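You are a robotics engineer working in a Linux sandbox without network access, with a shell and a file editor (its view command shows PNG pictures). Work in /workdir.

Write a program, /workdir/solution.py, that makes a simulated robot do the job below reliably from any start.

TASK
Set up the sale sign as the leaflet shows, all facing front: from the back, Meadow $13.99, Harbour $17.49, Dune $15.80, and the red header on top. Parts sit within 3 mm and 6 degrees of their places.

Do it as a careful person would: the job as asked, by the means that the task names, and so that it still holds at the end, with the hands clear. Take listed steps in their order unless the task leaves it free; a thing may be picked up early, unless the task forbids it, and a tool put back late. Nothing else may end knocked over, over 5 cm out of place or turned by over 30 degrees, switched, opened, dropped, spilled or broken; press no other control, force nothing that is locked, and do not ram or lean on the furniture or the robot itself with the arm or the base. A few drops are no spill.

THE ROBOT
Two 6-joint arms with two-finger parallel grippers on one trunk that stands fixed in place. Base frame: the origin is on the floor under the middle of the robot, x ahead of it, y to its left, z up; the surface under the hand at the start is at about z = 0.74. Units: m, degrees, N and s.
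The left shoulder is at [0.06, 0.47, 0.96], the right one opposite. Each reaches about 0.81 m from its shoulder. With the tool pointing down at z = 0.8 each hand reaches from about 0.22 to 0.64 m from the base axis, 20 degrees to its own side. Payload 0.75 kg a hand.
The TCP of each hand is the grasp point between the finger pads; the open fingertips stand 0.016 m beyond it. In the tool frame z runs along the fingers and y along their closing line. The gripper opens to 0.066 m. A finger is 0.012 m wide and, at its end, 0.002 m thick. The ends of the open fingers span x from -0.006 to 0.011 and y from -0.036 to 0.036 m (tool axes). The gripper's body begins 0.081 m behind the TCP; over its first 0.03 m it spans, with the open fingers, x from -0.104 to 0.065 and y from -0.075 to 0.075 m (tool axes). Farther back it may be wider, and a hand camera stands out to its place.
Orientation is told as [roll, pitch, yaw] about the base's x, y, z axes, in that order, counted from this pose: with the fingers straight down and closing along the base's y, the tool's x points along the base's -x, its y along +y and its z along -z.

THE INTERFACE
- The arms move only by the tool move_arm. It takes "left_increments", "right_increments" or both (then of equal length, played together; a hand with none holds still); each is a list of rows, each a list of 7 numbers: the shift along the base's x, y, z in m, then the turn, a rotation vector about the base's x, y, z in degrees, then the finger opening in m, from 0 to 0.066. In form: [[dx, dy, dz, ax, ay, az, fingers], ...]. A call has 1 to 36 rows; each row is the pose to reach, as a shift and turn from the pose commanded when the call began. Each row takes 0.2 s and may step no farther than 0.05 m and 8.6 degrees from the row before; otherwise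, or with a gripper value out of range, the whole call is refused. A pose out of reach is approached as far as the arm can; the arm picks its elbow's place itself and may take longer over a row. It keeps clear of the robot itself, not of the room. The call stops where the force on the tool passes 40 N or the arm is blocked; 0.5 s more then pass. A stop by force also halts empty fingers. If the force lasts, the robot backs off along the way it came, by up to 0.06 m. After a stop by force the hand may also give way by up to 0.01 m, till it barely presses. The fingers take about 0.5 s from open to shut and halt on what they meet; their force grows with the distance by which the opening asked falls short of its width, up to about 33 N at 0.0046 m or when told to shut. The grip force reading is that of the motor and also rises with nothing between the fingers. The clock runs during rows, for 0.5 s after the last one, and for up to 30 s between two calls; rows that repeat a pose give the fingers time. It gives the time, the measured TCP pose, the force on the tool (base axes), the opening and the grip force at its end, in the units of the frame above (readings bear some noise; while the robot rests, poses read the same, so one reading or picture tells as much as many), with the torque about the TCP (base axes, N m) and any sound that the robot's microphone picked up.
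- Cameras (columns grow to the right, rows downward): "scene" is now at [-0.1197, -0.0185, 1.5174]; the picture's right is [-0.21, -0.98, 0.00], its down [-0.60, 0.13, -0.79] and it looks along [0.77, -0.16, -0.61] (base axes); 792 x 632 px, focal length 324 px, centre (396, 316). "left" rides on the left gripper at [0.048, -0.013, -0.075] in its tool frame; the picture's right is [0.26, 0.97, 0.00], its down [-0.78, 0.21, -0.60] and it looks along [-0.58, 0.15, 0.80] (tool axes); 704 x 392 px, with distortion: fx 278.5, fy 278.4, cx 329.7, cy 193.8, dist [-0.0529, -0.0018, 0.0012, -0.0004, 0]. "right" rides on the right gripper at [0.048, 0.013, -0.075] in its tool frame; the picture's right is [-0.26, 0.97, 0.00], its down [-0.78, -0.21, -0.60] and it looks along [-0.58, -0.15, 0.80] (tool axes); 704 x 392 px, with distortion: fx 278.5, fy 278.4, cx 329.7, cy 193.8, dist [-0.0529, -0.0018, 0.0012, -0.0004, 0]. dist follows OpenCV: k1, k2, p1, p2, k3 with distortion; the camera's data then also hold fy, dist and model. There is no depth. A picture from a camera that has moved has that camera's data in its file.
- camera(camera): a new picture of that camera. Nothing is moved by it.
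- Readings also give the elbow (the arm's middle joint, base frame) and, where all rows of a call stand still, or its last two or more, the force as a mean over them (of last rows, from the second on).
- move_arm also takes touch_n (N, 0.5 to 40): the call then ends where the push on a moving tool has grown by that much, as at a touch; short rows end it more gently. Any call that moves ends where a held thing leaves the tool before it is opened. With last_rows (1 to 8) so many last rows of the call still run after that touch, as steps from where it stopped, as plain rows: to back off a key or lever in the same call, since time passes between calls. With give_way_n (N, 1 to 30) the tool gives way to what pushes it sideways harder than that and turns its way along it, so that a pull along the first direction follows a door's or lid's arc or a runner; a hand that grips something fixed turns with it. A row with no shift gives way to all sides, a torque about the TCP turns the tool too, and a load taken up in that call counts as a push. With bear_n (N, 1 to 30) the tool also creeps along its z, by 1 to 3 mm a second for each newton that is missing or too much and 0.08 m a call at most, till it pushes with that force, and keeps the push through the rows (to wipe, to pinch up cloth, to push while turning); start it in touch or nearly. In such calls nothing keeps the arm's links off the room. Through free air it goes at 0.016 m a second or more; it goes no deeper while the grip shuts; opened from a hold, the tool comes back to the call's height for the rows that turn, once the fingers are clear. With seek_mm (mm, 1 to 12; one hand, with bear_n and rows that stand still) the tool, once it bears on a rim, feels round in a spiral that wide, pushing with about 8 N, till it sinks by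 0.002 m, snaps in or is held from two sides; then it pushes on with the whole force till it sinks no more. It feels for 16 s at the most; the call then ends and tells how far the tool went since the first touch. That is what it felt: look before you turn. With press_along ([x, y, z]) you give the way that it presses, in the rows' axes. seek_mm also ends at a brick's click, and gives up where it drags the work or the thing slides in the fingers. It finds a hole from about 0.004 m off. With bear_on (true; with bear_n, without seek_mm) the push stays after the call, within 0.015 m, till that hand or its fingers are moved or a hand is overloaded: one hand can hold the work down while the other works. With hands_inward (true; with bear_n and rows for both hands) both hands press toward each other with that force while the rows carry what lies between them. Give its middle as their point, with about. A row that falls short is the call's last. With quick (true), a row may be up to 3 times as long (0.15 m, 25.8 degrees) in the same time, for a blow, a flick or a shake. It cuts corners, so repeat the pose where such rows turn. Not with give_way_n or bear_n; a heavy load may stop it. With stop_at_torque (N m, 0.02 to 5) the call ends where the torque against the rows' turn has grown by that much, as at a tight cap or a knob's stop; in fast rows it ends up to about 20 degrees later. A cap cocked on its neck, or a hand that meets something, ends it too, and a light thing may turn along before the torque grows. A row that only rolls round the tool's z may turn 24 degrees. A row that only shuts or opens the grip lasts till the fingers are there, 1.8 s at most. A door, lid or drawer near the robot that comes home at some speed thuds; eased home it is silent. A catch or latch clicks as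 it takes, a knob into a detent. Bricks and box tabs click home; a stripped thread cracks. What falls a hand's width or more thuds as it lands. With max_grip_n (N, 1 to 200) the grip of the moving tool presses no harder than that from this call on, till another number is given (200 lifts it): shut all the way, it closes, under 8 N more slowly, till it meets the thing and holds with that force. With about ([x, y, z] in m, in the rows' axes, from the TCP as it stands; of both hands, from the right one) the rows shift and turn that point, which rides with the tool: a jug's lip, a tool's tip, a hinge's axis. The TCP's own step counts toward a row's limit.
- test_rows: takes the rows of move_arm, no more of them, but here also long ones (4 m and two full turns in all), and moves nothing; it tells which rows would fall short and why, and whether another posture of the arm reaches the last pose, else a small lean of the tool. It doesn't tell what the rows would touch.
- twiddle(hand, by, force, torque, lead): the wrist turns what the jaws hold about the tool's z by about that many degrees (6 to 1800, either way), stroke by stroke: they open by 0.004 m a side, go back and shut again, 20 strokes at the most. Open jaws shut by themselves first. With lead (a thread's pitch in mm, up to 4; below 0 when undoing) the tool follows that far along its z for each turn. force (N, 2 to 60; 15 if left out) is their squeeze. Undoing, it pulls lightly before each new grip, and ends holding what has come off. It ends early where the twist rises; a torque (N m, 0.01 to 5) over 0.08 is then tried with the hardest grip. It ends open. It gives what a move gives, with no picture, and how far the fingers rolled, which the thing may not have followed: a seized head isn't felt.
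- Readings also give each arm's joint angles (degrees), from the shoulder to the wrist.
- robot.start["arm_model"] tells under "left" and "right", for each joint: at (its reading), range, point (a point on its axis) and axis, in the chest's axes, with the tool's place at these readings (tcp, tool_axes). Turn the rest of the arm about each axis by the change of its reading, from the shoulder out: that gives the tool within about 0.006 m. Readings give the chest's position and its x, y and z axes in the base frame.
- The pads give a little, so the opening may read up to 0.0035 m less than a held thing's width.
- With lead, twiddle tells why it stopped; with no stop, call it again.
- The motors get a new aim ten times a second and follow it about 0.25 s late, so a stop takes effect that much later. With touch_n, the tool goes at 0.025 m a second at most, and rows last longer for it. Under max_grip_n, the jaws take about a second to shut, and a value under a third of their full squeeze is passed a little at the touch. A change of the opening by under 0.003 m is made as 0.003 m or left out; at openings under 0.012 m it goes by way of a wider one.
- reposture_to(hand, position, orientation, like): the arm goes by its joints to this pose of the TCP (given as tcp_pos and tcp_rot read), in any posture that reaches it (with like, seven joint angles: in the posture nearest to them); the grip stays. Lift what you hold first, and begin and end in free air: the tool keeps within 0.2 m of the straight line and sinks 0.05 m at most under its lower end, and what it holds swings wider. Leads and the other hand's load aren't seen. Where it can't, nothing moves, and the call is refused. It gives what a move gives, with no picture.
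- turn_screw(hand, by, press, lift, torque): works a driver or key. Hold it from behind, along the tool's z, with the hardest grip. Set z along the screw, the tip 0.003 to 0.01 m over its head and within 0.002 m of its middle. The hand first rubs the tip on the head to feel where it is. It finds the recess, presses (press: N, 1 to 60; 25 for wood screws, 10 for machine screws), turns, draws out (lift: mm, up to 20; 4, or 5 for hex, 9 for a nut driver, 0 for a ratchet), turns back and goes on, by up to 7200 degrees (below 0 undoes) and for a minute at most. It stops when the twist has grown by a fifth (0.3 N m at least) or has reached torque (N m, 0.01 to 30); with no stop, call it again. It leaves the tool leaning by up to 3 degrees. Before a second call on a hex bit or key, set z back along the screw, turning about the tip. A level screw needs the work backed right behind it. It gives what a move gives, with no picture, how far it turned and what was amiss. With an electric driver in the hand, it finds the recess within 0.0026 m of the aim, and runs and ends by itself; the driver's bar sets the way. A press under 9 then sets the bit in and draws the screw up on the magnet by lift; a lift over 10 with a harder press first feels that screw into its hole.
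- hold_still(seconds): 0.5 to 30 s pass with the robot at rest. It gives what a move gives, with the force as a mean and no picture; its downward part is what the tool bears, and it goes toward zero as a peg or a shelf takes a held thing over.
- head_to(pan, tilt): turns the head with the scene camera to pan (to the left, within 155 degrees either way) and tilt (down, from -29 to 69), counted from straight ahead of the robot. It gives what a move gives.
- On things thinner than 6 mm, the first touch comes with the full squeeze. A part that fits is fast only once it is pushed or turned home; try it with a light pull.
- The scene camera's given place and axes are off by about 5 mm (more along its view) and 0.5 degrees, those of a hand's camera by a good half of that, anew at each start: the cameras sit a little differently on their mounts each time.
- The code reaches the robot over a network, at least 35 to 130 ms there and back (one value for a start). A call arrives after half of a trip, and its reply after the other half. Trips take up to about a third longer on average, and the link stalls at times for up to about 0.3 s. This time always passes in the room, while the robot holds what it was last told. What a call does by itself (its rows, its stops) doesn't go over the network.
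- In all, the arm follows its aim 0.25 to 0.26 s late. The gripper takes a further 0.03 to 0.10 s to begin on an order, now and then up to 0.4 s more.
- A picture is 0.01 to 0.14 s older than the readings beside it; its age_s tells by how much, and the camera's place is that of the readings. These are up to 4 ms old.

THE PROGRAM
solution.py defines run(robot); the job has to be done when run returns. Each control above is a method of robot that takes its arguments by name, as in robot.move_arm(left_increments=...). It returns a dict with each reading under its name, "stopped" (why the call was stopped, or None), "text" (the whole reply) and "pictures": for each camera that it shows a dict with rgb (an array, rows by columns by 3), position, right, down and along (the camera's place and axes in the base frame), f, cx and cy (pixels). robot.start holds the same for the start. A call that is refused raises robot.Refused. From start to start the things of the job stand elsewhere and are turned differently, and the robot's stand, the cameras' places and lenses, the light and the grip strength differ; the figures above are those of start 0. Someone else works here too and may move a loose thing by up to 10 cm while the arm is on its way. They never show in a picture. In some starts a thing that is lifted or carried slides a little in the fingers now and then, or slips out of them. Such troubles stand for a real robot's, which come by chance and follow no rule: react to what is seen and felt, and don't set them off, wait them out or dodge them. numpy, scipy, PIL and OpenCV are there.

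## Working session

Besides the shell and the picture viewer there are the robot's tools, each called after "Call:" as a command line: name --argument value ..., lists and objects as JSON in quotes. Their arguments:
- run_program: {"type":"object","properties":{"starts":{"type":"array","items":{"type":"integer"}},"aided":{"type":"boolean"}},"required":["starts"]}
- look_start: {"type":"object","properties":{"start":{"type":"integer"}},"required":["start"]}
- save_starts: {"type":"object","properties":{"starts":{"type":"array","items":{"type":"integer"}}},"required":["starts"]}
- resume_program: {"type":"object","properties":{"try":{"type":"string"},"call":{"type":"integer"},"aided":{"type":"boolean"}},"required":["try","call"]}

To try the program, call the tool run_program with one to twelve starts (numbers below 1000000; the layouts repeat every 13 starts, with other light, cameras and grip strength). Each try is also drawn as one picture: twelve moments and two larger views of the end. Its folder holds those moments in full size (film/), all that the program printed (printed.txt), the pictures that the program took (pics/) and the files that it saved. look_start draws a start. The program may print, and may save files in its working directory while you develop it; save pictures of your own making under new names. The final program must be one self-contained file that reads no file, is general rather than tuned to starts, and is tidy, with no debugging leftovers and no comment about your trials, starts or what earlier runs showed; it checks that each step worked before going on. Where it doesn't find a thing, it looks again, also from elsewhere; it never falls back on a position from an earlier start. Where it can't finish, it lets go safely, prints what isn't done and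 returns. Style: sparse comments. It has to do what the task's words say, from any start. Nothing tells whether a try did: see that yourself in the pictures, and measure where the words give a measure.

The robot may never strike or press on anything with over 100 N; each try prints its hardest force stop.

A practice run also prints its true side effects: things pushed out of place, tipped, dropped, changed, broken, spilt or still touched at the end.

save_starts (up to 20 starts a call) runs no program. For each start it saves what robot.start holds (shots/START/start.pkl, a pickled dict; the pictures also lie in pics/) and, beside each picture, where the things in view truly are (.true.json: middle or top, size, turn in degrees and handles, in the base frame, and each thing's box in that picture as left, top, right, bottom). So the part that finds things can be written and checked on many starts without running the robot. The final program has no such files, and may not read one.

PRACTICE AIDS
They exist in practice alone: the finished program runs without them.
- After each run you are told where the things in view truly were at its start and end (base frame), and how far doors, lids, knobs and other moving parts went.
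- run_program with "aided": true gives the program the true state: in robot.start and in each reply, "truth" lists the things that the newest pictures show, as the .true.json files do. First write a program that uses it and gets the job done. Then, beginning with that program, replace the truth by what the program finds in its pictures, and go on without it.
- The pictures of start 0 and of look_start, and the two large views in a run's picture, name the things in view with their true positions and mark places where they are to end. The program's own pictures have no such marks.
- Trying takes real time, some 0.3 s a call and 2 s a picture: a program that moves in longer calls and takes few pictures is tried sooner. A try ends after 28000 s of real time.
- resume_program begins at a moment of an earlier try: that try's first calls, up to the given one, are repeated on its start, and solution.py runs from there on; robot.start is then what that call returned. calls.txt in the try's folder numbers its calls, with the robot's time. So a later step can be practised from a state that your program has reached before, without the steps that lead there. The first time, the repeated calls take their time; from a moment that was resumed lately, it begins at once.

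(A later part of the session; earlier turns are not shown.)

```bash
cd /workdir; ls; wc -l src/*; cat src/i_job.py
```

```text
__pycache__
boot.pkl
boot.py
boot2.pkl
boot2.py
boot3.py
build.sh
core.py
dev.py
dollar.py
e1.py
e2.py
e3.py
e4.py
e5.py
e6.py
ed.py
exp_lib.py
fing.pkl
fing.py
fing2.py
frD.pkl
full.py
geo.py
hf.pkl
ik.py
kin.py
lib0.py
log_a.pkl
log_b.pkl
log_c.pkl
mont.py
obs.pkl
off.py
pics
runs
shots
show.py
sign0.pkl
sign1.pkl
sign2.pkl
signfit.py
signfit2.py
signfit3.py
sm.py
solution.py
src
src_v1
src_v2
start0
t_b.py
t_cal.py
t_det.py
t_err.py
t_face.py
t_fit.py
t_fr.py
t_fr2.py
t_fr3.py
t_fs.py
t_h2.py
t_head.py
t_hp.py
t_hs.py
t_leaf.py
t_mv.py
t_mv2.py
t_plan.py
t_r2.py
t_r3.py
t_r4.py
t_reach.py
t_s2.py
t_scale.py
t_scene.py
t_sign.py
t_stand2.py
t_x.py
t_y.py
true.pkl
v
vis0.py
   83 src/a_base.py
  371 src/b_vision.py
   71 src/c_kin.py
   66 src/d_prints.py
  182 src/e_parts.py
  160 src/f_arm.py
  310 src/g_world.py
  309 src/h_plan.py
  356 src/i_job.py
 1908 total


# ---------------------------------------------------------------- the job

# Where the pads go in the stand's frame, their tilt in degrees, and how much of the arm's bearing they follow.
STAND_VIEWS = [(0.03, 0.04, 0.15, 15, 0.5), (0, 0, 0.12, 30, 1), (0.12, 0.09, 0.13, 20, 0.7), (0, 0.08, 0.13, 0, 0.2),
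               (0.06, 0.02, 0.12, 10, 0.7), (-0.03, 0.05, 0.11, 25, 0.6), (0.08, 0.1, 0.11, 15, 1)]


class Job:
    def __init__(self, robot):
        self.robot = robot
        self.arms = [Arm(robot, "left"), Arm(robot, "right")]
        self.world = World(self.arms)
        self.plan = Planner(self.world)
        self.active = None
        self.oriented = False
        self.open_views = {}
        self.pockets = [Pocket(name, row, column) for row, block, price in ROWS for column, name in enumerate([block, *price])]
        self.slot = Slot()
        self.seats = self.pockets + [self.slot]

    # -- getting about

    def park(self, arm):
        rest = tool_pose((0.32, 0.47 * arm.side, 0.99))
        if arm.miss(rest) < 0.03:
            return
        if self.world.stand is None:
            above = shifted(arm.pose, max(0.97 - arm.pose[2, 3], 0) * UP)
            arm.follow(joint_path(arm.hand, np.array([arm.pose, above, rest])))
        else:
            arm.follow(self.plan.route(arm, rest))
        arm.restate_aim()

    def travel(self, arm, goal):
        if self.active not in (None, arm):
            self.park(self.active)
        self.active = arm
        for _ in range(2):
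            arm.follow(self.plan.route(arm, goal))
            if arm.miss(goal) < 12 * MM:
                return
            arm.restate_aim()
        raise Mishap(f"the {arm.hand} arm fell short of its goal")

    def look(self, arm, around=True):
        self.check_grip(arm)
        return self.world.look(arm, around)

    def check_grip(self, arm):
        thing = arm.held
        if thing and arm.gap < min(2 * thing.model.half.min() - 4.5 * MM, 0.02):
            arm.release(OPEN)
            self.world.forget(thing)
            raise Mishap(f"the {thing.name} has left the fingers")

    # -- finding things

    def survey(self):
        if self.oriented:
            return True
        for arm in self.arms:
            arm.opening = OPEN
            self.park(arm)
            any(arm.find_mount() for _ in range(3))
            self.open_views[arm] = arm.picture()
        if not any(map(self.world.find_stand, self.head_views())):
            raise Mishap("the stand is not to be seen")
        if self.world.header not in self.world.things:
            any(map(self.world.find_header, self.head_views()))
        for arm in self.arms[::-1]:
            self.view_stand(arm)
        self.oriented = True
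        self.search(self.all_found, self.world.stand[:3, 3], 0.3)
        return True

    def head_views(self):
        for arm in self.arms:
            self.park(arm)
        for pan in (-10, -28, 10, 28):
            self.robot.head_to(pan=pan, tilt=40)
            yield Picture(self.robot.camera(camera="scene")["pictures"]["scene"])

    def view(self, thing):
        """Look at a part from near by. Gives the parts that are seen there."""
        arm, T = self.plan.view_of(self.open_views, thing)
        if arm is None:
            return []
        arm.opening = OPEN
        self.travel(arm, T)
        return self.look(arm).things

    def view_stand(self, arm):
        """Look at the stand from a few poses, which tells the errors of the arm's readings."""
        found = 0
        for x, y, z, tilt, share in STAND_VIEWS:
            p = apply(self.world.stand, (x, y * arm.side, z))
            out = unit((p - SHOULDER[arm.hand]) * [1, 1, 0])
            views = tool_pose(p - out * np.arange(0, 0.2, 0.01)[:, None], tilt * DEG, share * np.arctan2(out[1], out[0]))
            self.travel(arm, views[np.argmax(strain(arm, views) < 0.5)])
            found += self.look(arm, found > 0).stand is not None
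            if found == 3:
                break
        if not found:
            raise Mishap(f"the {arm.hand} camera doesn't see the stand")

    def search(self, done, about, radius):
        """Look over the table, nearest to a point first, until done() says so."""
        weight = np.exp(-norm(CELLS[:, :2] - about[:2], axis=1) / radius)
        for _ in range(2):
            for _ in range(16):
                if done():
                    return True
                arm, view = self.plan.next_view(self.open_views, weight * ~self.world.seen)
                if arm is None:
                    break
                arm.opening = OPEN
                self.travel(arm, view)
                self.look(arm)
                self.world.seen |= in_view(self.open_views[arm], view @ arm.mount, CELLS)
            self.world.seen[:] = False
        return done()

    def all_found(self):
        names = [thing.name for thing in self.world.things]
        wanted = [seat.name for seat in self.pockets]
        return all(names.count(name) >= wanted.count(name) for name in wanted)

    def find(self, name):
        if name != "header":
            return self.search(lambda: self.world.loose(name), self.world.last_places.get(name, self.world.stand[:3, 3]), 0.1)
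        for _ in range(3):
            if any(thing in self.view(thing) for thing in self.world.loose(name)):
                return True
            any(map(self.world.find_header, self.head_views()))
        return False

    # -- handling

    def reach(self, thing, seat, places):
        """Bring open fingers round a part. Gives the arm, and whether the part can go straight to its seat."""
        name = thing.name
        for _ in range(4):
            _, arm, grip, width, direct = self.plan.choose(thing, seat, places)
            if arm is None:
                break
            before = thing.pose
            arm.opening = opening_for(width)
            self.travel(arm, hovering(levelled(thing.pose) @ grip))
            if thing not in self.look(arm).things:
                break
            if thing.name != name:
                raise Mishap(f"the {name} looks different from near by")
            T = levelled(thing.pose) @ grip
            stages = np.array([[T, hovering(T, 0.3), hovering(T, 0.6)]])
            if (norm(before[:3, 3] - thing.pose[:3, 3]) < 12 * MM and angle_between(before, thing.pose) < 12 * DEG
                    and np.isfinite(stage_costs(arm, stages, np.array([arm.opening]), self.world.boxes(thing), True, 0)[0])):
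                for goal, tolerance in ((hovering(T, 0.45), 2 * MM), (T, 1.5 * MM)):
                    arm.line(goal)
                    arm.settle(goal, tolerance)
                return arm, direct
        self.world.forget(thing)
        raise Mishap(f"the {name} is not where it was, or can't be reached")

    def lift(self, arm, thing):
        start, opening = arm.pose, arm.opening
        arm.grip(thing)
        width = 2 * np.abs(thing.in_tool[1, :3]) @ thing.model.half
        if width - 4 * MM < arm.gap < width + 14 * MM:
            arm.line(shifted(arm.pose, 0.04 * UP))
            if arm.gap < width + 0.6 * MM:
                self.look(arm)
                return
            arm.line(start)
        arm.release(opening)
        arm.line(hovering(start))
        raise Mishap(f"the {thing.name} is not gripped well")

    def set_down(self, arm, seat=None, places=None):
        thing, width = arm.held, arm.gap + MM
        for _ in range(4):
            _, place = self.plan.best_place(arm, thing, inv(thing.in_tool), width, places or self.plan.places(thing, seat))
            if place is None:
                _, place = self.plan.best_place(arm, thing, inv(thing.in_tool), width, self.plan.places(thing, None))
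            if place is None:
                raise Mishap(f"there is no room for the {thing.name}")
            self.travel(arm, shifted(place @ inv(thing.in_tool), 0.04 * UP))
            known = len(self.world.things)
            self.look(arm)
            T = place @ inv(thing.in_tool)
            if len(self.world.things) <= known and np.isfinite(strain(arm, T)):
                break
            places = None
        arm.line(shifted(T, 6 * MM * UP), shifted(T, -2 * MM * UP))
        self.leave(arm)

    def leave(self, arm):
        arm.relax()
        arm.release(opening_for(arm.gap + MM))
        arm.line(arm.pose @ pose((0, 0, -0.025)), hovering(arm.pose))
        self.look(arm)

    def insert(self, arm, seat):
        """Lower one corner of the leaning part into its seat, slide it into the seat's corner, and let it stand up."""
        thing = arm.held

        def tool(*entry):
            return self.world.stand @ seat.entry(arm.side, *entry) @ inv(thing.in_tool)

        for _ in range(5):
            costs, (lean,) = self.plan.seat_costs(arm, thing, seat, inv(thing.in_tool)[None])
            if not np.isfinite(costs[0]):
                return False
            entering, grip = np.maximum(lean, seat.entering), thing.in_tool
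            self.travel(arm, tool(entering, 3.5, 3.5, 22))
            first = self.look(arm, False)
            arm.line(tool(entering, 3.5, 3.5, 6))
            second = self.look(arm, False)
            if not (first.stand or second.stand or seat.resurveyed):
                self.oriented, seat.resurveyed = False, True
                raise Mishap("the stand is not seen where it was")
            if angle_between(grip, thing.in_tool) > 4 * DEG:
                continue
            arm.settle(tool(entering, 3.5, 3.5, 2.5), 1.5 * MM)
            arm.line(*[tool(*entry) for entry in seat.stroke(entering, lean)], step=2 * MM)
            self.look(arm, False)
            arm.relax()
            if seat.entered(inv(self.world.stand) @ thing.pose, arm.side):
                self.drop_in(arm, seat, tool((0, 0), 3, 0, -4))
                return True
            arm.line(shifted(arm.pose, 0.025 * UP))
        return False

    def drop_in(self, arm, seat, upright):
        """Let the part fall home. The header is pushed upright between the loose fingers, so that it slides down."""
        thing = arm.held
        arm.release(arm.gap + (11 if seat is self.slot else 5) * MM)
        thing.or_at = self.world.stand @ seat.pose
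        if seat is self.slot:
            skews = np.arange(-24, 25) * DEG
            T = upright @ pose(PAD, rot(0, skews)) @ pose(-PAD)
            costs = strain(arm, T) + np.abs(skews) / (3 * DEG)
            if np.isfinite(costs.min()):
                arm.line(T[costs.argmin()], step=2 * MM)
            arm.set_opening(0.04)
        arm.line(shifted(arm.pose, 0.02 * UP), hovering(arm.pose))
        if seat is self.slot:
            if thing in self.view(thing) and tilt_of(thing.pose) > 2 * DEG and self.world.is_at(thing, seat):
                self.straighten(thing)
        else:
            self.look(arm)
            if not self.seated(seat):
                self.view(thing)

    def straighten(self, thing):
        """Shift the header to its place in the slot with a light pinch. A hard grip would jam it there."""
        arm, _ = self.reach(thing, self.slot, self.plan.places(thing, self.slot))
        M, pinched = inv(self.world.stand @ self.slot.pose) @ thing.pose, apply(inv(thing.pose) @ arm.pose, PAD)
        back, along = (pinched - apply(M, pinched))[0], -apply(M, -thing.model.half * UP)[1]
        along = along + 2.5 * MM * np.sign(along) if M[2, 3] > 3 * MM else 0
        goal = shifted(arm.pose, self.world.stand[:3, :3] @ [back, along, 0])
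        arm.set_opening(0, max_grip_n=4)
        arm.line(goal, step=2 * MM)
        arm.set_opening(0.04)
        arm.line(shifted(arm.pose, 0.02 * UP), hovering(arm.pose))
        thing.or_at = self.world.stand @ self.slot.pose
        self.view(thing)

    def empty_hands(self):
        for arm in self.arms:
            self.check_grip(arm)
            thing = arm.held
            if thing:
                thing.place(arm, thing.in_tool)
                if room(apply(thing.pose, thing.model.corners()), self.world.boxes(thing)) < 2 * MM:
                    self.leave(arm)
                else:
                    self.set_down(arm)

    # -- the order of the work

    def seated(self, seat):
        for thing in self.world.loose(seat.name):
            if thing.sighted and not any(thing is arm.held for arm in self.arms) and self.world.misfit(thing, seat) < 1:
                thing.seat = seat
        return any(thing.seat is seat for thing in self.world.things)

    def advance(self, seat):
        """Take the next step towards filling a seat. True if there is none left to take."""
        if self.survey() and self.seated(seat) or not self.find(seat.name) or self.seated(seat):
            return True
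        near = [thing for thing in self.world.things if not thing.seat and self.world.is_at(thing, seat)]
        strays = [thing for thing in near if thing.name != seat.name]
        if strays:
            arm, _ = self.reach(strays[0], None, self.plan.places(strays[0], None))
            self.lift(arm, strays[0])
            self.set_down(arm)
        elif near and seat is self.slot:
            self.straighten(near[0])
        else:
            loose = near or self.world.loose(seat.name)
            places = self.plan.places(loose[0], seat)
            thing = min(loose, key=lambda thing: self.plan.choose(thing, seat, places)[0])
            arm, direct = self.reach(thing, seat, places)
            self.lift(arm, thing)
            if not (direct and self.insert(arm, seat)):
                self.set_down(arm, seat, places)
        return self.seated(seat)

    def inspect(self):
        """Look at the seated parts once more. One that isn't seen in its place counts as loose again."""
        pending = [thing for thing in self.world.things if thing.seat]
        for thing in pending * 2:
            if thing in pending:
                right = [other for other in self.view(thing) if other.seat and self.world.misfit(other, other.seat) < 1]
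                pending = [other for other in pending if other not in right]
        for thing in pending:
            thing.seat, thing.sighted = None, False
        return True

    def retire(self):
        for arm in self.arms:
            self.park(arm)
        return True

    def persist(self, tries, step, *arguments):
        """Repeat a step until it is done, with empty hands before each try."""
        for _ in range(tries):
            try:
                self.empty_hands()
                if step(*arguments):
                    return True
            except Mishap as mishap:
                print(f"Trouble: {mishap}.")
        return False

    def missing(self):
        return [seat for seat in self.seats if not any(thing.seat is seat for thing in self.world.things)]

    def work(self):
        for _ in range(3):
            if not self.missing() or not self.persist(3, self.survey):
                return
            side = np.sign(self.world.stand[1, 3])
            for seat in sorted(self.pockets, key=lambda s: (-s.row, s.name in DIGITS, side * s.pose[1, 3])) + [self.slot]:
                self.persist(10, self.advance, seat)
            self.persist(3, self.inspect)


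def run(robot):
    job = Job(robot)
    job.work()
    job.persist(5, job.retire)
    missing = [seat.label for seat in job.missing()]
    print("Not done: " + ", ".join(missing) if missing else "The sign is set up.")
```

```bash
cd /workdir; cat src/h_plan.py; cat src/g_world.py
```

```text
# ---------------------------------------------------------------- planning

ROWS = [(2, "meadow", "1399"), (1, "harbour", "1749"), (0, "dune", "1580")]
RELAY_COST = 1.2
UNSEEN_PARTS = pose((0.5, 0, TABLE_Z)), np.array([1, 1, 0.026])
FACES = Rotation.create_group("O").as_matrix()
SPOTS = grid(np.arange(0.27, 0.56, 0.035), np.arange(-0.42, 0.5, 0.035), [TABLE_Z])


class Seat:
    """A part's place on the stand. A lean is a pair of angles: to the front, and to the side of the arm."""

    def __init__(self, name, x, y, top):
        self.name, self.half, self.resurveyed = name, MODELS[name].half, False
        self.pose = pose((x, y, top - self.depth + self.half[2]))

    def corner(self, side):
        return self.half * [-1, side, -1]

    def entry(self, side, lean, back, across, height):
        """The leaning part with its lowest corner so many mm from its place, and above the rim."""
        corner = self.corner(side)
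        R = rot(0, -side * lean[1]) @ rot(1, -lean[0])
        return self.pose @ pose(corner + np.array([back, -side * across, height]) * MM + self.depth * UP, R) @ pose(-corner)

    def offset(self, M, side):
        """Back, across and height in mm, as for entry(), of that bottom corner of a part at M."""
        x, y, z = apply(inv(self.pose) @ M, self.corner(side)) - self.corner(side)
        return np.array([x, -side * y, z - self.depth]) / MM


class Pocket(Seat):
    depth = deepest = POCKET_DEPTH
    leans = np.array([[0, 0], [0, 4], [3, 7], [4, 11], [5, 15], [6, 18]]) * DEG

    def __init__(self, name, row, column):
        super().__init__(name, STEP_X[row] + POCKET_X, POCKET_Y[column], STEP_Z[row])
        self.row, self.label = row, f"{name} in the {('front', 'middle', 'back')[row]} row"
        self.entering = np.array([12, 12 if name in DIGITS else 5]) * DEG
        self.lean_costs = self.leans.sum(1) / (11 * DEG if name in DIGITS else 7 * DEG)

    def stroke(self, entering, lean):
        back, across = 8 * np.tan(lean) - [1.5, 2]
        return [(entering, 3.5, 3.5, -4.5), (entering, -1, min(across, -1), -5.5), (lean, back, across, -10)]

    def entered(self, M, side):
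        offset = self.offset(M, side)
        return offset[2] < -2 and norm(offset[:2]) < 4.5

    def nearest(self, M):
        return self.pose


class Slot(Seat):
    label, depth, deepest = "the header", SLOT_DEPTH, 4 * MM
    entering, leans = np.array([8, 2.2]) * DEG, grid(range(8, 21), [0]) * DEG
    lean_costs = (leans[:, 0] - 10 * DEG) / (3 * DEG)

    def __init__(self):
        super().__init__("header", SLOT_X, 0, STEP_Z[3])

    def stroke(self, entering, lean):
        return [(entering, 3.5, 3.5, -3), (entering, -1.5, 3.5, -4), (entering, -1, -5.5, -4), (lean, -1, -4, -5)]

    def entered(self, M, side):
        (back, across, height), far = self.offset(M, side), self.offset(M, -side)
        return max(height, far[2]) < -1.7 and -3.2 < across < 1 and abs(back) < 4

    def nearest(self, M):
        """The pose nearest to M within the slot's play."""
        pivot = (self.depth / 2 - self.half[2]) * UP
        return self.pose @ pose(pivot, rot(1, np.clip(np.arcsin(M[0, 2]), -4.5 * DEG, 4.5 * DEG))) @ pose(-pivot)


def room(points, boxes):
    """The least distance of each set of points from the table and the boxes, at most 3 cm."""
    sets = points.reshape(-1, *points.shape[-2:])
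    least = np.minimum(sets[..., 2].min(1) - TABLE_Z, 0.03)
    index = np.repeat(np.arange(len(sets)), sets.shape[1])
    P = sets.reshape(-1, 3)
    low = P[:, 2] < TABLE_Z + 0.14
    groups = (P, index), (P[low], index[low])
    for M, half in boxes:
        extent = np.abs(M[:3, :3]) @ half + 0.03
        Q, which = groups[int(M[2, 3] + extent[2] < TABLE_Z + 0.14)]
        near = (np.abs(Q[:, 0] - M[0, 3]) < extent[0]) & (np.abs(Q[:, 1] - M[1, 3]) < extent[1])
        np.minimum.at(least, which[near], (np.abs((Q[near] - M[:3, 3]) @ M[:3, :3]) - half).max(1))
    return least.reshape(points.shape[:-2])


def strain(arm, T):
    """How ill a tool pose suits an arm; infinite where it can't take it."""
    q, reach = arm.readings_for(T), wrist_reach(arm.hand, T)
    cost = (0.4 * (np.maximum(reach - 0.55, 0) / 0.05) ** 2 + (np.maximum(q[..., 1] - 61 * DEG, 0) / (8 * DEG)) ** 2
            + 0.06 * (q[..., 3] ** 2 + q[..., 5] ** 2) + 2 * np.maximum(30 * DEG - q[..., 4], 0))
    able = (((q > LIMITS[0]) & (q < LIMITS[1])).all(-1) & (reach < REACH) & (wrist_radius(arm.hand, T) > 0.23)
            & (arm.side * T[..., 1, 3] > -0.24))
    return np.where(able, cost, np.inf)


def crowding(T, opening, boxes, finger_room=1.5 * MM):
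    """A cost for how near the hand comes to other things at the poses T[..., k]; infinite where it would touch."""
    tips = room(apply(T, np.concatenate(fingers(FINGER, opening))), boxes).min(-1) - finger_room
    body = room(apply(T, BODY), boxes).min(-1) - 5 * MM
    cost = np.maximum(1 - tips / (4 * MM), 0) ** 2 + np.maximum(1 - body / (14 * MM), 0) ** 2
    return np.where((tips > 0) & (body > 0), cost, np.inf)


def resting(M):
    """The turn from a part's frame to the one of its 24 frames that is most nearly upright."""
    return pose(R=FACES[np.argmax((M[:3, :3] @ FACES)[:, 2, 2] + 1e-6 * np.trace(FACES, axis1=1, axis2=2))])


def levelled(M):
    """A measured pose without its tilt, if that is small enough to be noise."""
    face = resting(M)
    return pose(M[:3, 3], rot(2, yaw_of(M @ face))) @ inv(face) if tilt_of(M @ face) < 3.5 * DEG else M


def hovering(T, share=1.0):
    return shifted(T @ pose((0, 0, -0.045 * share)), 0.02 * share * UP)


def opening_for(width):
    return np.minimum(width + 14 * MM, OPEN)


class Grips:
    """Ways to hold a part that lies on a given face: the tool in its frame when taking it, and once it is squared."""

    def __init__(self, half, face=np.eye(4), askew=False):
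        rows, thin = [], half.min() < 0.01
        skews = np.array([0] if not askew else np.r_[-36:0:4, 4:37:4] if thin else [-20, -10, 10, 20]) * DEG
        for quarter in range(4):
            frame = face @ turn(2, quarter * np.pi / 2)
            hx, hy, hz = np.abs(frame[:3, :3].T @ half)
            alongs = [0, -4] if hx < 0.02 else [0, -18, 18] if hx < 0.03 else [0, -45, 45, -86, 86]
            tilt, depth, along, skew = grid(np.arange(-60, 61, 6) * DEG, np.array([16] if thin else [7, 10, 13]) * MM,
                                            np.array(alongs) * MM, skews).T
            pads = np.c_[along - 3 * MM * np.sin(tilt), 0 * along, hz - depth]
            held = frame @ tool_pose(pads, tilt)
            taken = held @ pose(PAD, rot(0, skew)) @ pose(-PAD) if thin else frame @ tool_pose(pads, tilt, skew)
            width = 2 * hy * np.cos(skew) + (0.01 + 0.04 * np.abs(np.sin(skew)) if thin else 0.01 * np.abs(np.sin(skew)))
            cost = 0.6 * tilt ** 2 + 0.3 * np.maximum(-tilt, 0) + 40 * (depth.max() - depth) + (2 if thin else 15) * np.abs(along)
            free = (np.abs(apply(held, BODY)) - half).max(2).min(1) > 6 * MM
            if thin:
                free &= (along <= 0) & (tilt < 31 * DEG)
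            rows.append([column[free & (hy < 0.03)] for column in (taken, held, width, cost, 5 * np.abs(skew))])
        self.taken, self.held, self.widths, self.costs, self.skew_costs = map(np.concatenate, zip(*rows))


def stage_costs(arm, T, openings, boxes, alive=True, finger_room=1.5 * MM):
    """Strain and crowding for each grip's poses T[grip, k]."""
    costs = np.where(alive, strain(arm, T).max(1), np.inf)
    for opening in np.unique(openings):
        chosen = np.isfinite(costs) & (openings == opening)
        if chosen.any():
            costs[chosen] += crowding(T[chosen], opening, boxes, finger_room)
    return costs


class Planner:
    def __init__(self, world):
        self.world = world

    def table_costs(self, arm, thing, T, widths):
        """The cost of taking the part with the tool at each pose."""
        stages = np.stack([T, hovering(T, 0.3), hovering(T, 0.6), hovering(T), shifted(T, 0.04 * UP)], 1)
        return stage_costs(arm, stages, opening_for(widths), self.world.boxes(thing))

    def seat_costs(self, arm, thing, seat, grips):
        """The cost of seating the part with each grip, and the lean with which it is then let go."""
        boxes = [(M, half - 3 * MM * (half.max() < 0.03)) for M, half in self.world.boxes(thing)]
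        openings = 2 * (np.abs(grips[:, :3, 1]) @ seat.half).round(3) + 3 * MM
        least, leans = np.full(len(grips), np.inf), np.zeros((len(grips), 2))
        for lean, cost in zip(seat.leans, seat.lean_costs):
            entering = np.maximum(lean, seat.entering)
            stages = np.array([seat.entry(arm.side, entering, 4, 4, 22), seat.entry(arm.side, entering, 3, 3, -3),
                               seat.entry(arm.side, lean, 0, 0, -seat.deepest / MM)])
            cost = cost + stage_costs(arm, self.world.stand @ stages @ grips[:, None], openings, boxes, least > cost + 0.3, 0.5 * MM)
            leans[cost < least] = lean
            least = np.minimum(least, cost)
        return least, leans

    def free_poses(self, thing, face=np.eye(4)):
        """Poses on the table with room around them, for the part lying on that face."""
        half = np.abs(face[:3, :3].T @ thing.model.half)
        poses = np.concatenate([pose(SPOTS + half[2] * UP, rot(2, yaw * DEG)) for yaw in range(-180, 180, 20)])
        outline = apply(poses, box_points(-half * [1, 1, 0] / MM, half * [1, 1, 0] / MM, 30) + (0.025 - half[2]) * UP)
        free = (room(outline, self.world.boxes(thing)) > 0.024) & (outline[..., 0] > 0.25).all(1) & (np.abs(outline[..., 1]) < 0.46).all(1)
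        return poses[free] @ inv(face)

    def places(self, thing, seat):
        """Free poses for the part, each with the cost of getting it from there to its seat, if it has one."""
        if seat is None:
            poses = self.free_poses(thing, resting(thing.pose))
            return poses, np.zeros(len(poses))
        poses, boxes = self.free_poses(thing), self.world.boxes(thing)
        grips, onward = Grips(thing.model.half), np.full(len(poses), np.inf)
        for arm in self.world.arms:
            costs = self.seat_costs(arm, thing, seat, grips.held)[0] + 2 * grips.costs
            for i in np.argsort(costs)[:8]:
                if np.isfinite(costs[i]):
                    T = poses @ grips.held[i]
                    total = costs[i] + strain(arm, np.stack([T, hovering(T)], 1)).max(1)
                    better = total < np.minimum(onward, total.min() + 0.8)
                    if better.any():
                        total[better] += crowding(T[better, None], opening_for(grips.widths[i]), boxes)
                        onward = np.where(better, np.minimum(onward, total), onward)
        return poses[np.isfinite(onward)], onward[np.isfinite(onward)]

    def best_place(self, arm, thing, grip, width, places):
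        poses, onward = places
        T = poses @ grip
        costs = onward + strain(arm, np.stack([T, hovering(T)], 1)).max(1) + 0.3 * norm(poses[:, :3, 3] - thing.pose[:3, 3], axis=1)
        order = np.argsort(costs)[:25]
        order = order[np.isfinite(costs[order])]
        if not len(order):
            return np.inf, None
        costs = costs[order] + crowding(np.stack([T[order], hovering(T[order], 0.4)], 1), opening_for(width), self.world.boxes(thing))
        return costs.min(), poses[order[costs.argmin()]]

    def choose(self, thing, seat, places):
        """The best way to take a part: its cost, the arm, the grip, its width, and whether it goes straight to the seat."""
        M, plans = levelled(thing.pose), [(np.inf, None, None, None, False)]
        for askew in (False, True):
            grips = Grips(thing.model.half, resting(M), askew)
            for arm in self.world.arms:
                taking = grips.costs + grips.skew_costs + self.table_costs(arm, thing, M @ grips.taken, grips.widths)
                able = np.flatnonzero(np.isfinite(taking))
                if seat and len(able):
                    costs = (taking + grips.costs)[able] + self.seat_costs(arm, thing, seat, grips.held[able])[0]
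                    i = able[costs.argmin()]
                    plans.append((costs.min(), arm, grips.taken[i], grips.widths[i], True))
                for i in able[np.argsort(taking[able])[:10]]:
                    cost = taking[i] + RELAY_COST + self.best_place(arm, thing, grips.held[i], grips.widths[i], places)[0]
                    plans.append((cost, arm, grips.taken[i], grips.widths[i], False))
            best = min(plans, key=lambda plan: plan[0])
            if best[0] < places[1].min(initial=np.inf) + 3:
                break
        return best

    def route(self, arm, goal):
        """Tool poses from where the arm is to the goal, by way of points high enough to clear everything."""
        points = np.concatenate([BODY, *fingers(FINGER, max(arm.gap, arm.opening))])
        if arm.held:
            half = arm.held.model.half / MM
            points = np.r_[points, apply(arm.held.in_tool, box_points(-half, half, 13))]
        boxes, ends = self.world.boxes(arm.held) + [UNSEEN_PARTS], np.array([arm.pose, goal])
        inwards = unit((SHOULDER[arm.hand] - ends[:, :3, 3]) * [1, 1, 0])
        at_ends = np.minimum(room(apply(ends, points), boxes) - 2 * MM, 18 * MM)
        best, least = None, np.inf
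        for floor, back in grid((0, 0.1, 0.125, 0.155, 0.19, 0.24), (0, 0.04, 0.1)):
            vias = shifted(ends, back * inwards + np.maximum(TABLE_Z + floor - ends[:, 2, 3], 0)[:, None] * UP)
            vias = shifted(vias, inwards * np.maximum(wrist_reach(arm.hand, vias) - REACH, 0)[:, None])
            vias = shifted(vias, -inwards * np.maximum(0.235 - wrist_radius(arm.hand, vias), 0)[:, None])
            path = joint_path(arm.hand, np.array([ends[0], *vias, ends[1]]))
            away = norm(path[:, None, :3, 3] - ends[:, :3, 3], axis=2)
            wanted = np.minimum((at_ends + 0.3 * away).min(1), 18 * MM)
            cost = 100 * np.maximum(wanted - room(apply(path, points), boxes), 0).max() + 0.1 * (floor + back)
            if cost < least:
                best, least = path, cost
            if cost <= 0.1 * (floor + back):
                break
        return best

    def view_of(self, pics, thing):
        """The arm and the tool pose from which a part is seen best from the front."""
        best, p = (np.inf, None, None), thing.pose[:3, 3]
        outline = apply(thing.pose, thing.model.corners() * np.array([1, 0.7, 0.4])[:, None, None]).reshape(-1, 3)
        for arm in self.world.arms:
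            back, height, tilt, yaw = grid(np.arange(0, 0.21, 0.025), [0.06, 0.09, 0.12], np.arange(6, 55, 12) * DEG, np.arange(-30, 31, 15) * DEG).T
            yaw = yaw + np.arctan2(*(p - SHOULDER[arm.hand])[1::-1]) / 2
            T = tool_pose(p - back[:, None] * rot(2, yaw)[..., 0] + height[:, None] * UP, tilt, yaw)
            local = apply(inv(T @ arm.mount), outline)
            share = sample(pics[arm].inner(), pics[arm].project(local)).mean(1)
< truncated lines 279-363 >
        cov = inv(fit.info + np.eye(6)) + moved_cov(spread(1, 0.3), in_tool) + spread(0.3, 0.1 if height is None else 0.5)
        weight = np.zeros((6, 6))
        told = slice(0, 6) if height is None else slice(2, 5)
        weight[told, told] = whitener(cov[told, told])
        self.marks[self.arms.index(arm)].append((arm.q, in_tool, weight, height or 0))

    def residuals(self, x):
        stand = pose(np.c_[x[:, 30:32], np.full(len(x), TABLE_Z)], rot(2, x[:, 32]))[:, None]
        out = []
        for i, (arm, marks) in enumerate(zip(self.arms, self.marks)):
            if marks:
                q, in_tool, weight, height = map(np.array, zip(*marks))
                M = corrected(arm.hand, q, x[:, None, 15 * i:15 * i + 15]) @ in_tool
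                D = inv(stand) @ M
                r = np.stack([D[..., 0, 3], D[..., 1, 3], D[..., 2, 3] - height, D[..., 2, 1], -D[..., 2, 0], D[..., 1, 0]], -1)
                out.append(np.einsum("nij,mnj->mni", weight, r))
        return np.concatenate(out, 1)

    def solve(self):
        for scale in (30, 3, 3) if sum(map(len, self.marks)) < 40 else (3,):
            r = self.residuals(np.r_[[self.x], self.x + 1e-6 * np.eye(33)])
            w = np.repeat(1 / (1 + (norm(r[0], axis=1) / scale) ** 2), 6)
            J, r = (r[1:] - r[0]).reshape(33, -1) / 1e-6, r[0].ravel()
            self.x -= np.linalg.solve((J * w) @ J.T + np.diag(self.spread ** -2), J @ (w * r) + (self.x - self.guess) / self.spread ** 2)
        for i, arm in enumerate(self.arms):
            arm.errors = self.x[15 * i:15 * i + 15]


class World:
    def __init__(self, arms):
        self.arms = arms
        self.things = []
        self.fixtures = []
        self.stand = self.stand_view = self.header = self.holder = self.calibration = None
        self.seen = np.zeros(len(CELLS), bool)
        self.last_places = {}

    def loose(self, name):
        return [thing for thing in self.things if thing.name == name and not thing.seat]

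    def forget(self, thing):
        """The part is no longer where it was: the table around there has to be searched again."""
        self.things = [other for other in self.things if other is not thing]
        self.last_places[thing.name] = thing.pose[:3, 3]
        self.seen &= norm(CELLS[:, :2] - thing.pose[:2, 3], axis=1) > 0.25

    def find_stand(self, pic):
        """The stand and the leaflet, roughly, in a picture of the head's camera."""
        eye = pic.cam[:3, 3] - (0.47, 0, TABLE_Z)
        groups = [(feature, P[::2], values[::2]) for feature, P, values in open_groups(STAND, eye, PART_BOXES)]
        places = grid(np.arange(0.25, 0.72, 0.012), np.arange(-0.45, 0.45, 0.012), [TABLE_Z])
        rough, _ = best_pose(pic, groups, np.concatenate([pose(places, rot(2, a * DEG)) for a in range(-24, 25, 12)]), 2)
        fit = locate(pic, STAND, inv(pic.cam) @ rough, spread(np.array([8, 8, 1]), np.array([0.2, 0.2, 4])), PART_BOXES)
        if Sighting(pic, STAND, fit, PART_BOXES).likeness < 0.5:
            return False
        found = pic.cam @ fit.K
        self.stand = pose((*found[:2, 3], TABLE_Z), rot(2, yaw_of(found)))
        self.calibration, self.stand_view = Calibration(self.arms, self.stand), None
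        printed = [("light", grid(np.arange(0.28, 0.01, -0.02), np.arange(0.2, -0.21, -0.02), [0])[:, ::-1], -bitmap("leaflet").ravel())]
        places = grid(np.arange(0.23, 0.36, 0.006), np.arange(-0.25, 0.25, 0.006), [0])
        poses = np.concatenate([self.stand @ pose(places, rot(2, a * DEG)) @ LEAFLET_LEAN for a in (-4, 0, 4)])
        leaflet, score = best_pose(pic, printed, poses, 1)
        if score < 0.4:
            leaflet = self.stand @ pose((0.27, 0, 0)) @ LEAFLET_LEAN
        self.fixtures = [(inv(self.stand) @ leaflet @ LEAFLET_BOX[0], LEAFLET_BOX[1])] + STEP_BOXES
        return True

    def find_header(self, pic):
        """The upright header, roughly, in a picture of the head's camera."""
        model, found = MODELS["header"], []
        in_slot = apply(self.stand, (SLOT_X, 0, STEP_Z[3] - SLOT_DEPTH + model.half[2]))
        for p in colour_guesses(pic, "header", self.ground) + [in_slot]:
            places = p + grid(np.arange(-30, 31, 6), np.arange(-30, 31, 6), [0]) * MM
            poses = np.concatenate([pose(places, rot(2, a * DEG)) for a in range(-78, 79, 6)])
            rough, _ = best_pose(pic, model.shades_from(pic.cam[:3, 3] - p), poses, 1)
            cov = spread(np.array([4, 4, 0.5]), np.array([0.3, 0.3, 3]))
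            found.append(Sighting(pic, model, track(pic, model, inv(pic.cam) @ rough, cov, (), (2, 2, 2))))
        best, arm = max(found, key=lambda s: s.score), self.arms[1]
        if best.likeness < 0.4:
            return False
        in_tool = inv(arm.pose) @ best.pose
        self.holder = self.holder or Thing(model, arm, in_tool)
        self.header = self.header or Thing(model, arm, in_tool)
        self.header.place(arm, in_tool)
        self.header.doubt = spread(np.array([12, 12, 4]), np.array([1.5, 1.5, 3]))
        self.things = [thing for thing in self.things if thing is not self.header] + [self.header]
        return True

    def boxes(self, without=None, fixtures=True):
        boxes = [(thing.pose, thing.model.half) for thing in self.things if thing is not without]
        if self.holder is not None and not (without and without.name == "header"):
            boxes.append((self.holder.pose @ HOLDER_BOX[0], HOLDER_BOX[1]))
        return boxes + [(self.stand @ M, half) for M, half in self.fixtures if fixtures]

    def screens(self, pic, M, size, without=None, fixtures=True):
        """The boxes that may hide something of that size at M, in its frame."""
        eye, near = pic.cam[:3, 3], []
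        for box, half in self.boxes(without, fixtures):
            t = np.clip((box[:3, 3] - eye) @ (M[:3, 3] - eye) / norm(M[:3, 3] - eye) ** 2, 0, 1)
            if norm(eye + t * (M[:3, 3] - eye) - box[:3, 3]) < size + norm(half) and not (
                    fixtures and norm(box[:3, 3] - M[:3, 3]) < 18 * MM and half.max() < 0.03):
                near.append((inv(M) @ box, half))
        return near

    def ground(self, P):
        local = apply(inv(self.stand), P)
        step = stand_height(local, False)
        return TABLE_Z + np.where(step > 0, step - POCKET_DEPTH / 2, 0)

    def sight(self, pic, model, M, cov, without=None, coarse=False):
        screens = self.screens(pic, M, norm(model.half), without)
        K = inv(pic.cam) @ M
        fit = locate(pic, model, K, cov, screens, 1) if coarse else track(pic, model, K, cov, screens, (3, 2, 2, 2))
        return Sighting(pic, model, fit, screens)

    def resight(self, pic, thing, M, cov):
        """A known part where it is expected: first by its edges alone, then by a wider search."""
        best = self.sight(pic, thing.model, M, cov, thing)
        for _ in range(2):
            if not best.clear:
                best = max(best, self.sight(pic, thing.model, M, cov, thing, True), key=lambda s: s.score)
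        return best

    def see_stand(self, arm, pic):
        K = inv(pic.cam) @ self.stand
        points = apply(K, STAND.edge)
        if ((sample(pic.free, pic.project(points)) > 0.9) & (norm(points, axis=1) < 0.3) & (points[:, 2] > 0.02)).sum() < 200:
            return None
        model = Assembly([thing.seat for thing in self.things if thing.seat])
        screens = [(inv(self.stand) @ thing.pose, thing.model.half - 1.2 * MM * bool(thing.seat)) for thing in self.things
                   if norm(thing.pose[:3, 3] - self.stand[:3, 3]) < 0.35]
        lever = inv(arm.pose) @ self.stand
        known = bool(self.calibration.marks[self.arms.index(arm)])
        fit = track(pic, model, K, moved_cov(spread(3, 1), lever), screens, (6, 4, 3, 2, 2))
        for shift, angle in ((3, 1), (4, 1.5), (10, 3)) if known else ((10, 3),) * 5:
            if fit.support < 0.8:
                fit = max(fit, locate(pic, model, K, moved_cov(spread(shift, angle), lever), screens, 1), key=lambda f: f.support)
        return fit if fit.support > 0.66 and fit.count > 130 else None

    def see_held(self, arm, pic):
        """Measure how the held part sits in the fingers."""
        thing = arm.held
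        for slip in (1, 3):
            cov = moved_cov(spread(np.array([3 * slip, 1, 3 * slip]), np.array([1.5, 4 * slip, 1.5])), pose(-PAD) @ thing.in_tool)
            sighting = self.resight(pic, thing, arm.pose @ thing.in_tool, cov)
            if sighting.good:
                break
        if sighting.good:
            thing.place(arm, arm.mount @ sighting.fit.K)
        pic.hide(apply(inv(arm.mount) @ thing.in_tool, thing.model.corners()), 3)
        return sighting

    def discover(self, pic):
        found = []
        for guess in digit_guesses(pic, self.ground):
            found.append(max((self.sight(pic, MODELS[name], M, spread(5, 3)) for name, M in guess), key=lambda s: s.score))
        for name in BLOCKS:
            cov = spread(np.array([8, 8, 3]), np.array([2, 2, 18]))
            known = [thing for thing in self.things if thing.name == name]
            if any(thing.seat or thing is arm.held for thing in known for arm in self.arms):
                continue
            for p in colour_guesses(pic, name, self.ground):
                if norm(p - pic.cam[:3, 3]) > 0.34 or any(norm(thing.pose[:3, 3] - p) < thing.model.half[1] for thing in known):
                    continue
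                best = None
                for yaw in (-25, 25, 0, -65, 65, 180, 130, -130):
                    sighting = self.sight(pic, MODELS[name], pose(p, rot(2, yaw * DEG)), cov, coarse=True)
                    best = sighting if best is None or sighting.score > best.score else best
                    if best.clear:
                        break
                if best.clear and best.fit.count > 55:
                    found.append(best)
        return [s for s in found if s.good and abs(s.pose[2, 3] - PART_HEIGHT / 2 - self.ground(s.pose[:3, 3])) < 14 * MM]

    def share_in_view(self, pic, thing):
        points = apply(inv(pic.cam) @ thing.pose, thing.model.edge[:thing.model.rim])
        top = thing.model.edge[:thing.model.rim]
        hidden = unseen(thing.model, top, apply(inv(thing.pose), pic.cam[:3, 3]), self.screens(pic, thing.pose, norm(thing.model.half), thing))
        return np.mean((sample(pic.free, pic.project(points)) > 0.9) & (points[:, 2] > 0.02) & ~hidden)

    def look(self, arm, around=True):
        """Take a picture with the hand's camera and learn what it shows."""
        pic = arm.picture()
        pic.held = self.see_held(arm, pic) if arm.held else None
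        pic.stand = self.see_stand(arm, pic)
        if pic.stand:
            self.calibration.add(arm, pic.stand)
            self.stand_view = Thing(STAND, arm, arm.mount @ pic.stand.K)
            self.recalibrate(arm, pic)
        pic.things = self.see_things(arm, pic) if around else []
        return pic

    def see_things(self, arm, pic):
        sightings, confirmed = self.discover(pic), []
        for thing in list(self.things):
            distance = norm(thing.pose[:3, 3] - pic.cam[:3, 3])
            here = [s for s in sightings if norm(s.pose[:3, 3] - thing.pose[:3, 3]) < 18 * MM]
            sightings = [s for s in sightings if s not in here]
            share = self.share_in_view(pic, thing) if distance < (0.4 if thing.name == "header" else 0.26) else 0
            if share > (0.2 if thing.name == "header" else 0.4) and not any(s.clear for s in here):
                here += [self.resight(pic, thing, M, thing.doubt) for M in (thing.pose, thing.or_at) if M is not None]
            best = max(here, key=lambda s: s.score, default=None)
            if best and best.good and (best.model is thing.model or best.clear and not thing.seat):
                confirmed.append((thing, best))
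            elif share > 0.85 and not thing.seat and best.score < 0.7:
                self.forget(thing)
        for sighting in sorted(sightings, key=lambda s: -s.score):
            if all(norm(sighting.pose[:3, 3] - s.pose[:3, 3]) > 18 * MM for _, s in confirmed):
                name = sighting.model.name
                self.things = [thing for thing in self.things if name in DIGITS or thing.name != name]
                self.things.append(Thing(sighting.model, arm, np.eye(4)))
                confirmed.append((self.things[-1], sighting))
        for thing, sighting in confirmed:
            thing.model, thing.name = sighting.model, sighting.model.name
            thing.place(arm, arm.mount @ sighting.fit.K)
            thing.sighted = True
            on_table = self.ground(thing.pose[:3, 3]) == TABLE_Z and tilt_of(thing.pose) < 6 * DEG
            if thing.name == "header":
                self.holder = self.holder if thing.handled else Thing(thing.model, arm, thing.in_tool)
                thing.doubt = spread(np.array([3, 3, 2]), np.array([0.8, 0.8, 1.2]))
            elif on_table and sighting.clear and norm(sighting.fit.K[:3, 3]) < 0.26:
                self.calibration.add(arm, sighting.fit, PART_HEIGHT / 2)
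        self.recalibrate(arm, pic)
        self.seen |= in_view(pic, pic.cam, CELLS)
        return [thing for thing, _ in confirmed]

    def misfit(self, thing, seat):
        """How far a part is from its seat; 1 is the most that the noise of its last sighting explains."""
        place = self.stand @ seat.nearest(inv(self.stand) @ thing.pose)
        shift, ray = thing.pose[:3, 3] - place[:3, 3], unit(thing.pose[:3, :3] @ apply(inv(thing.in_tool), thing.arm.mount[:3, 3]))
        return max(norm(np.cross(shift, ray)) / (2.2 * MM), abs(shift @ ray) / (4 * MM), angle_between(place, thing.pose) / (4.5 * DEG))

    def is_at(self, thing, seat):
        """Whether a part is in its seat or on it, if not well."""
        offset = apply(inv(self.stand @ seat.pose), thing.pose[:3, 3])
        return np.all(np.abs(offset) < np.maximum(seat.half, 0.013) + [0, 0, 0.01]) and (seat.name != "header" or tilt_of(thing.pose) < 25 * DEG)

    def recalibrate(self, arm, pic):
        if any(self.calibration.marks):
            self.calibration.solve()
        pic.cam = arm.pose @ arm.mount
        for thing in filter(None, self.things + [self.stand_view, self.holder]):
            thing.refresh()
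        if self.stand_view:
            self.stand = self.stand_view.pose
        for thing in self.things:
            if thing.seat and not (pic.stand and thing.arm is arm and thing.q is arm.q):
                thing.pose = self.stand @ thing.seat.pose


def in_view(pic, cams, points):
    """Whether a cube's top at these points would be seen whole and sharp from these camera poses."""
    local = apply(inv(cams), points)
    distance = norm(local, axis=-1)
    return ((sample(pic.inner(), pic.project(local)) > 0.9) & (distance < 0.29) & (local[..., 2] > 0.55 * distance)
            & (cams[..., 2, 3, None] - points[:, 2] > 0.5 * distance))
```

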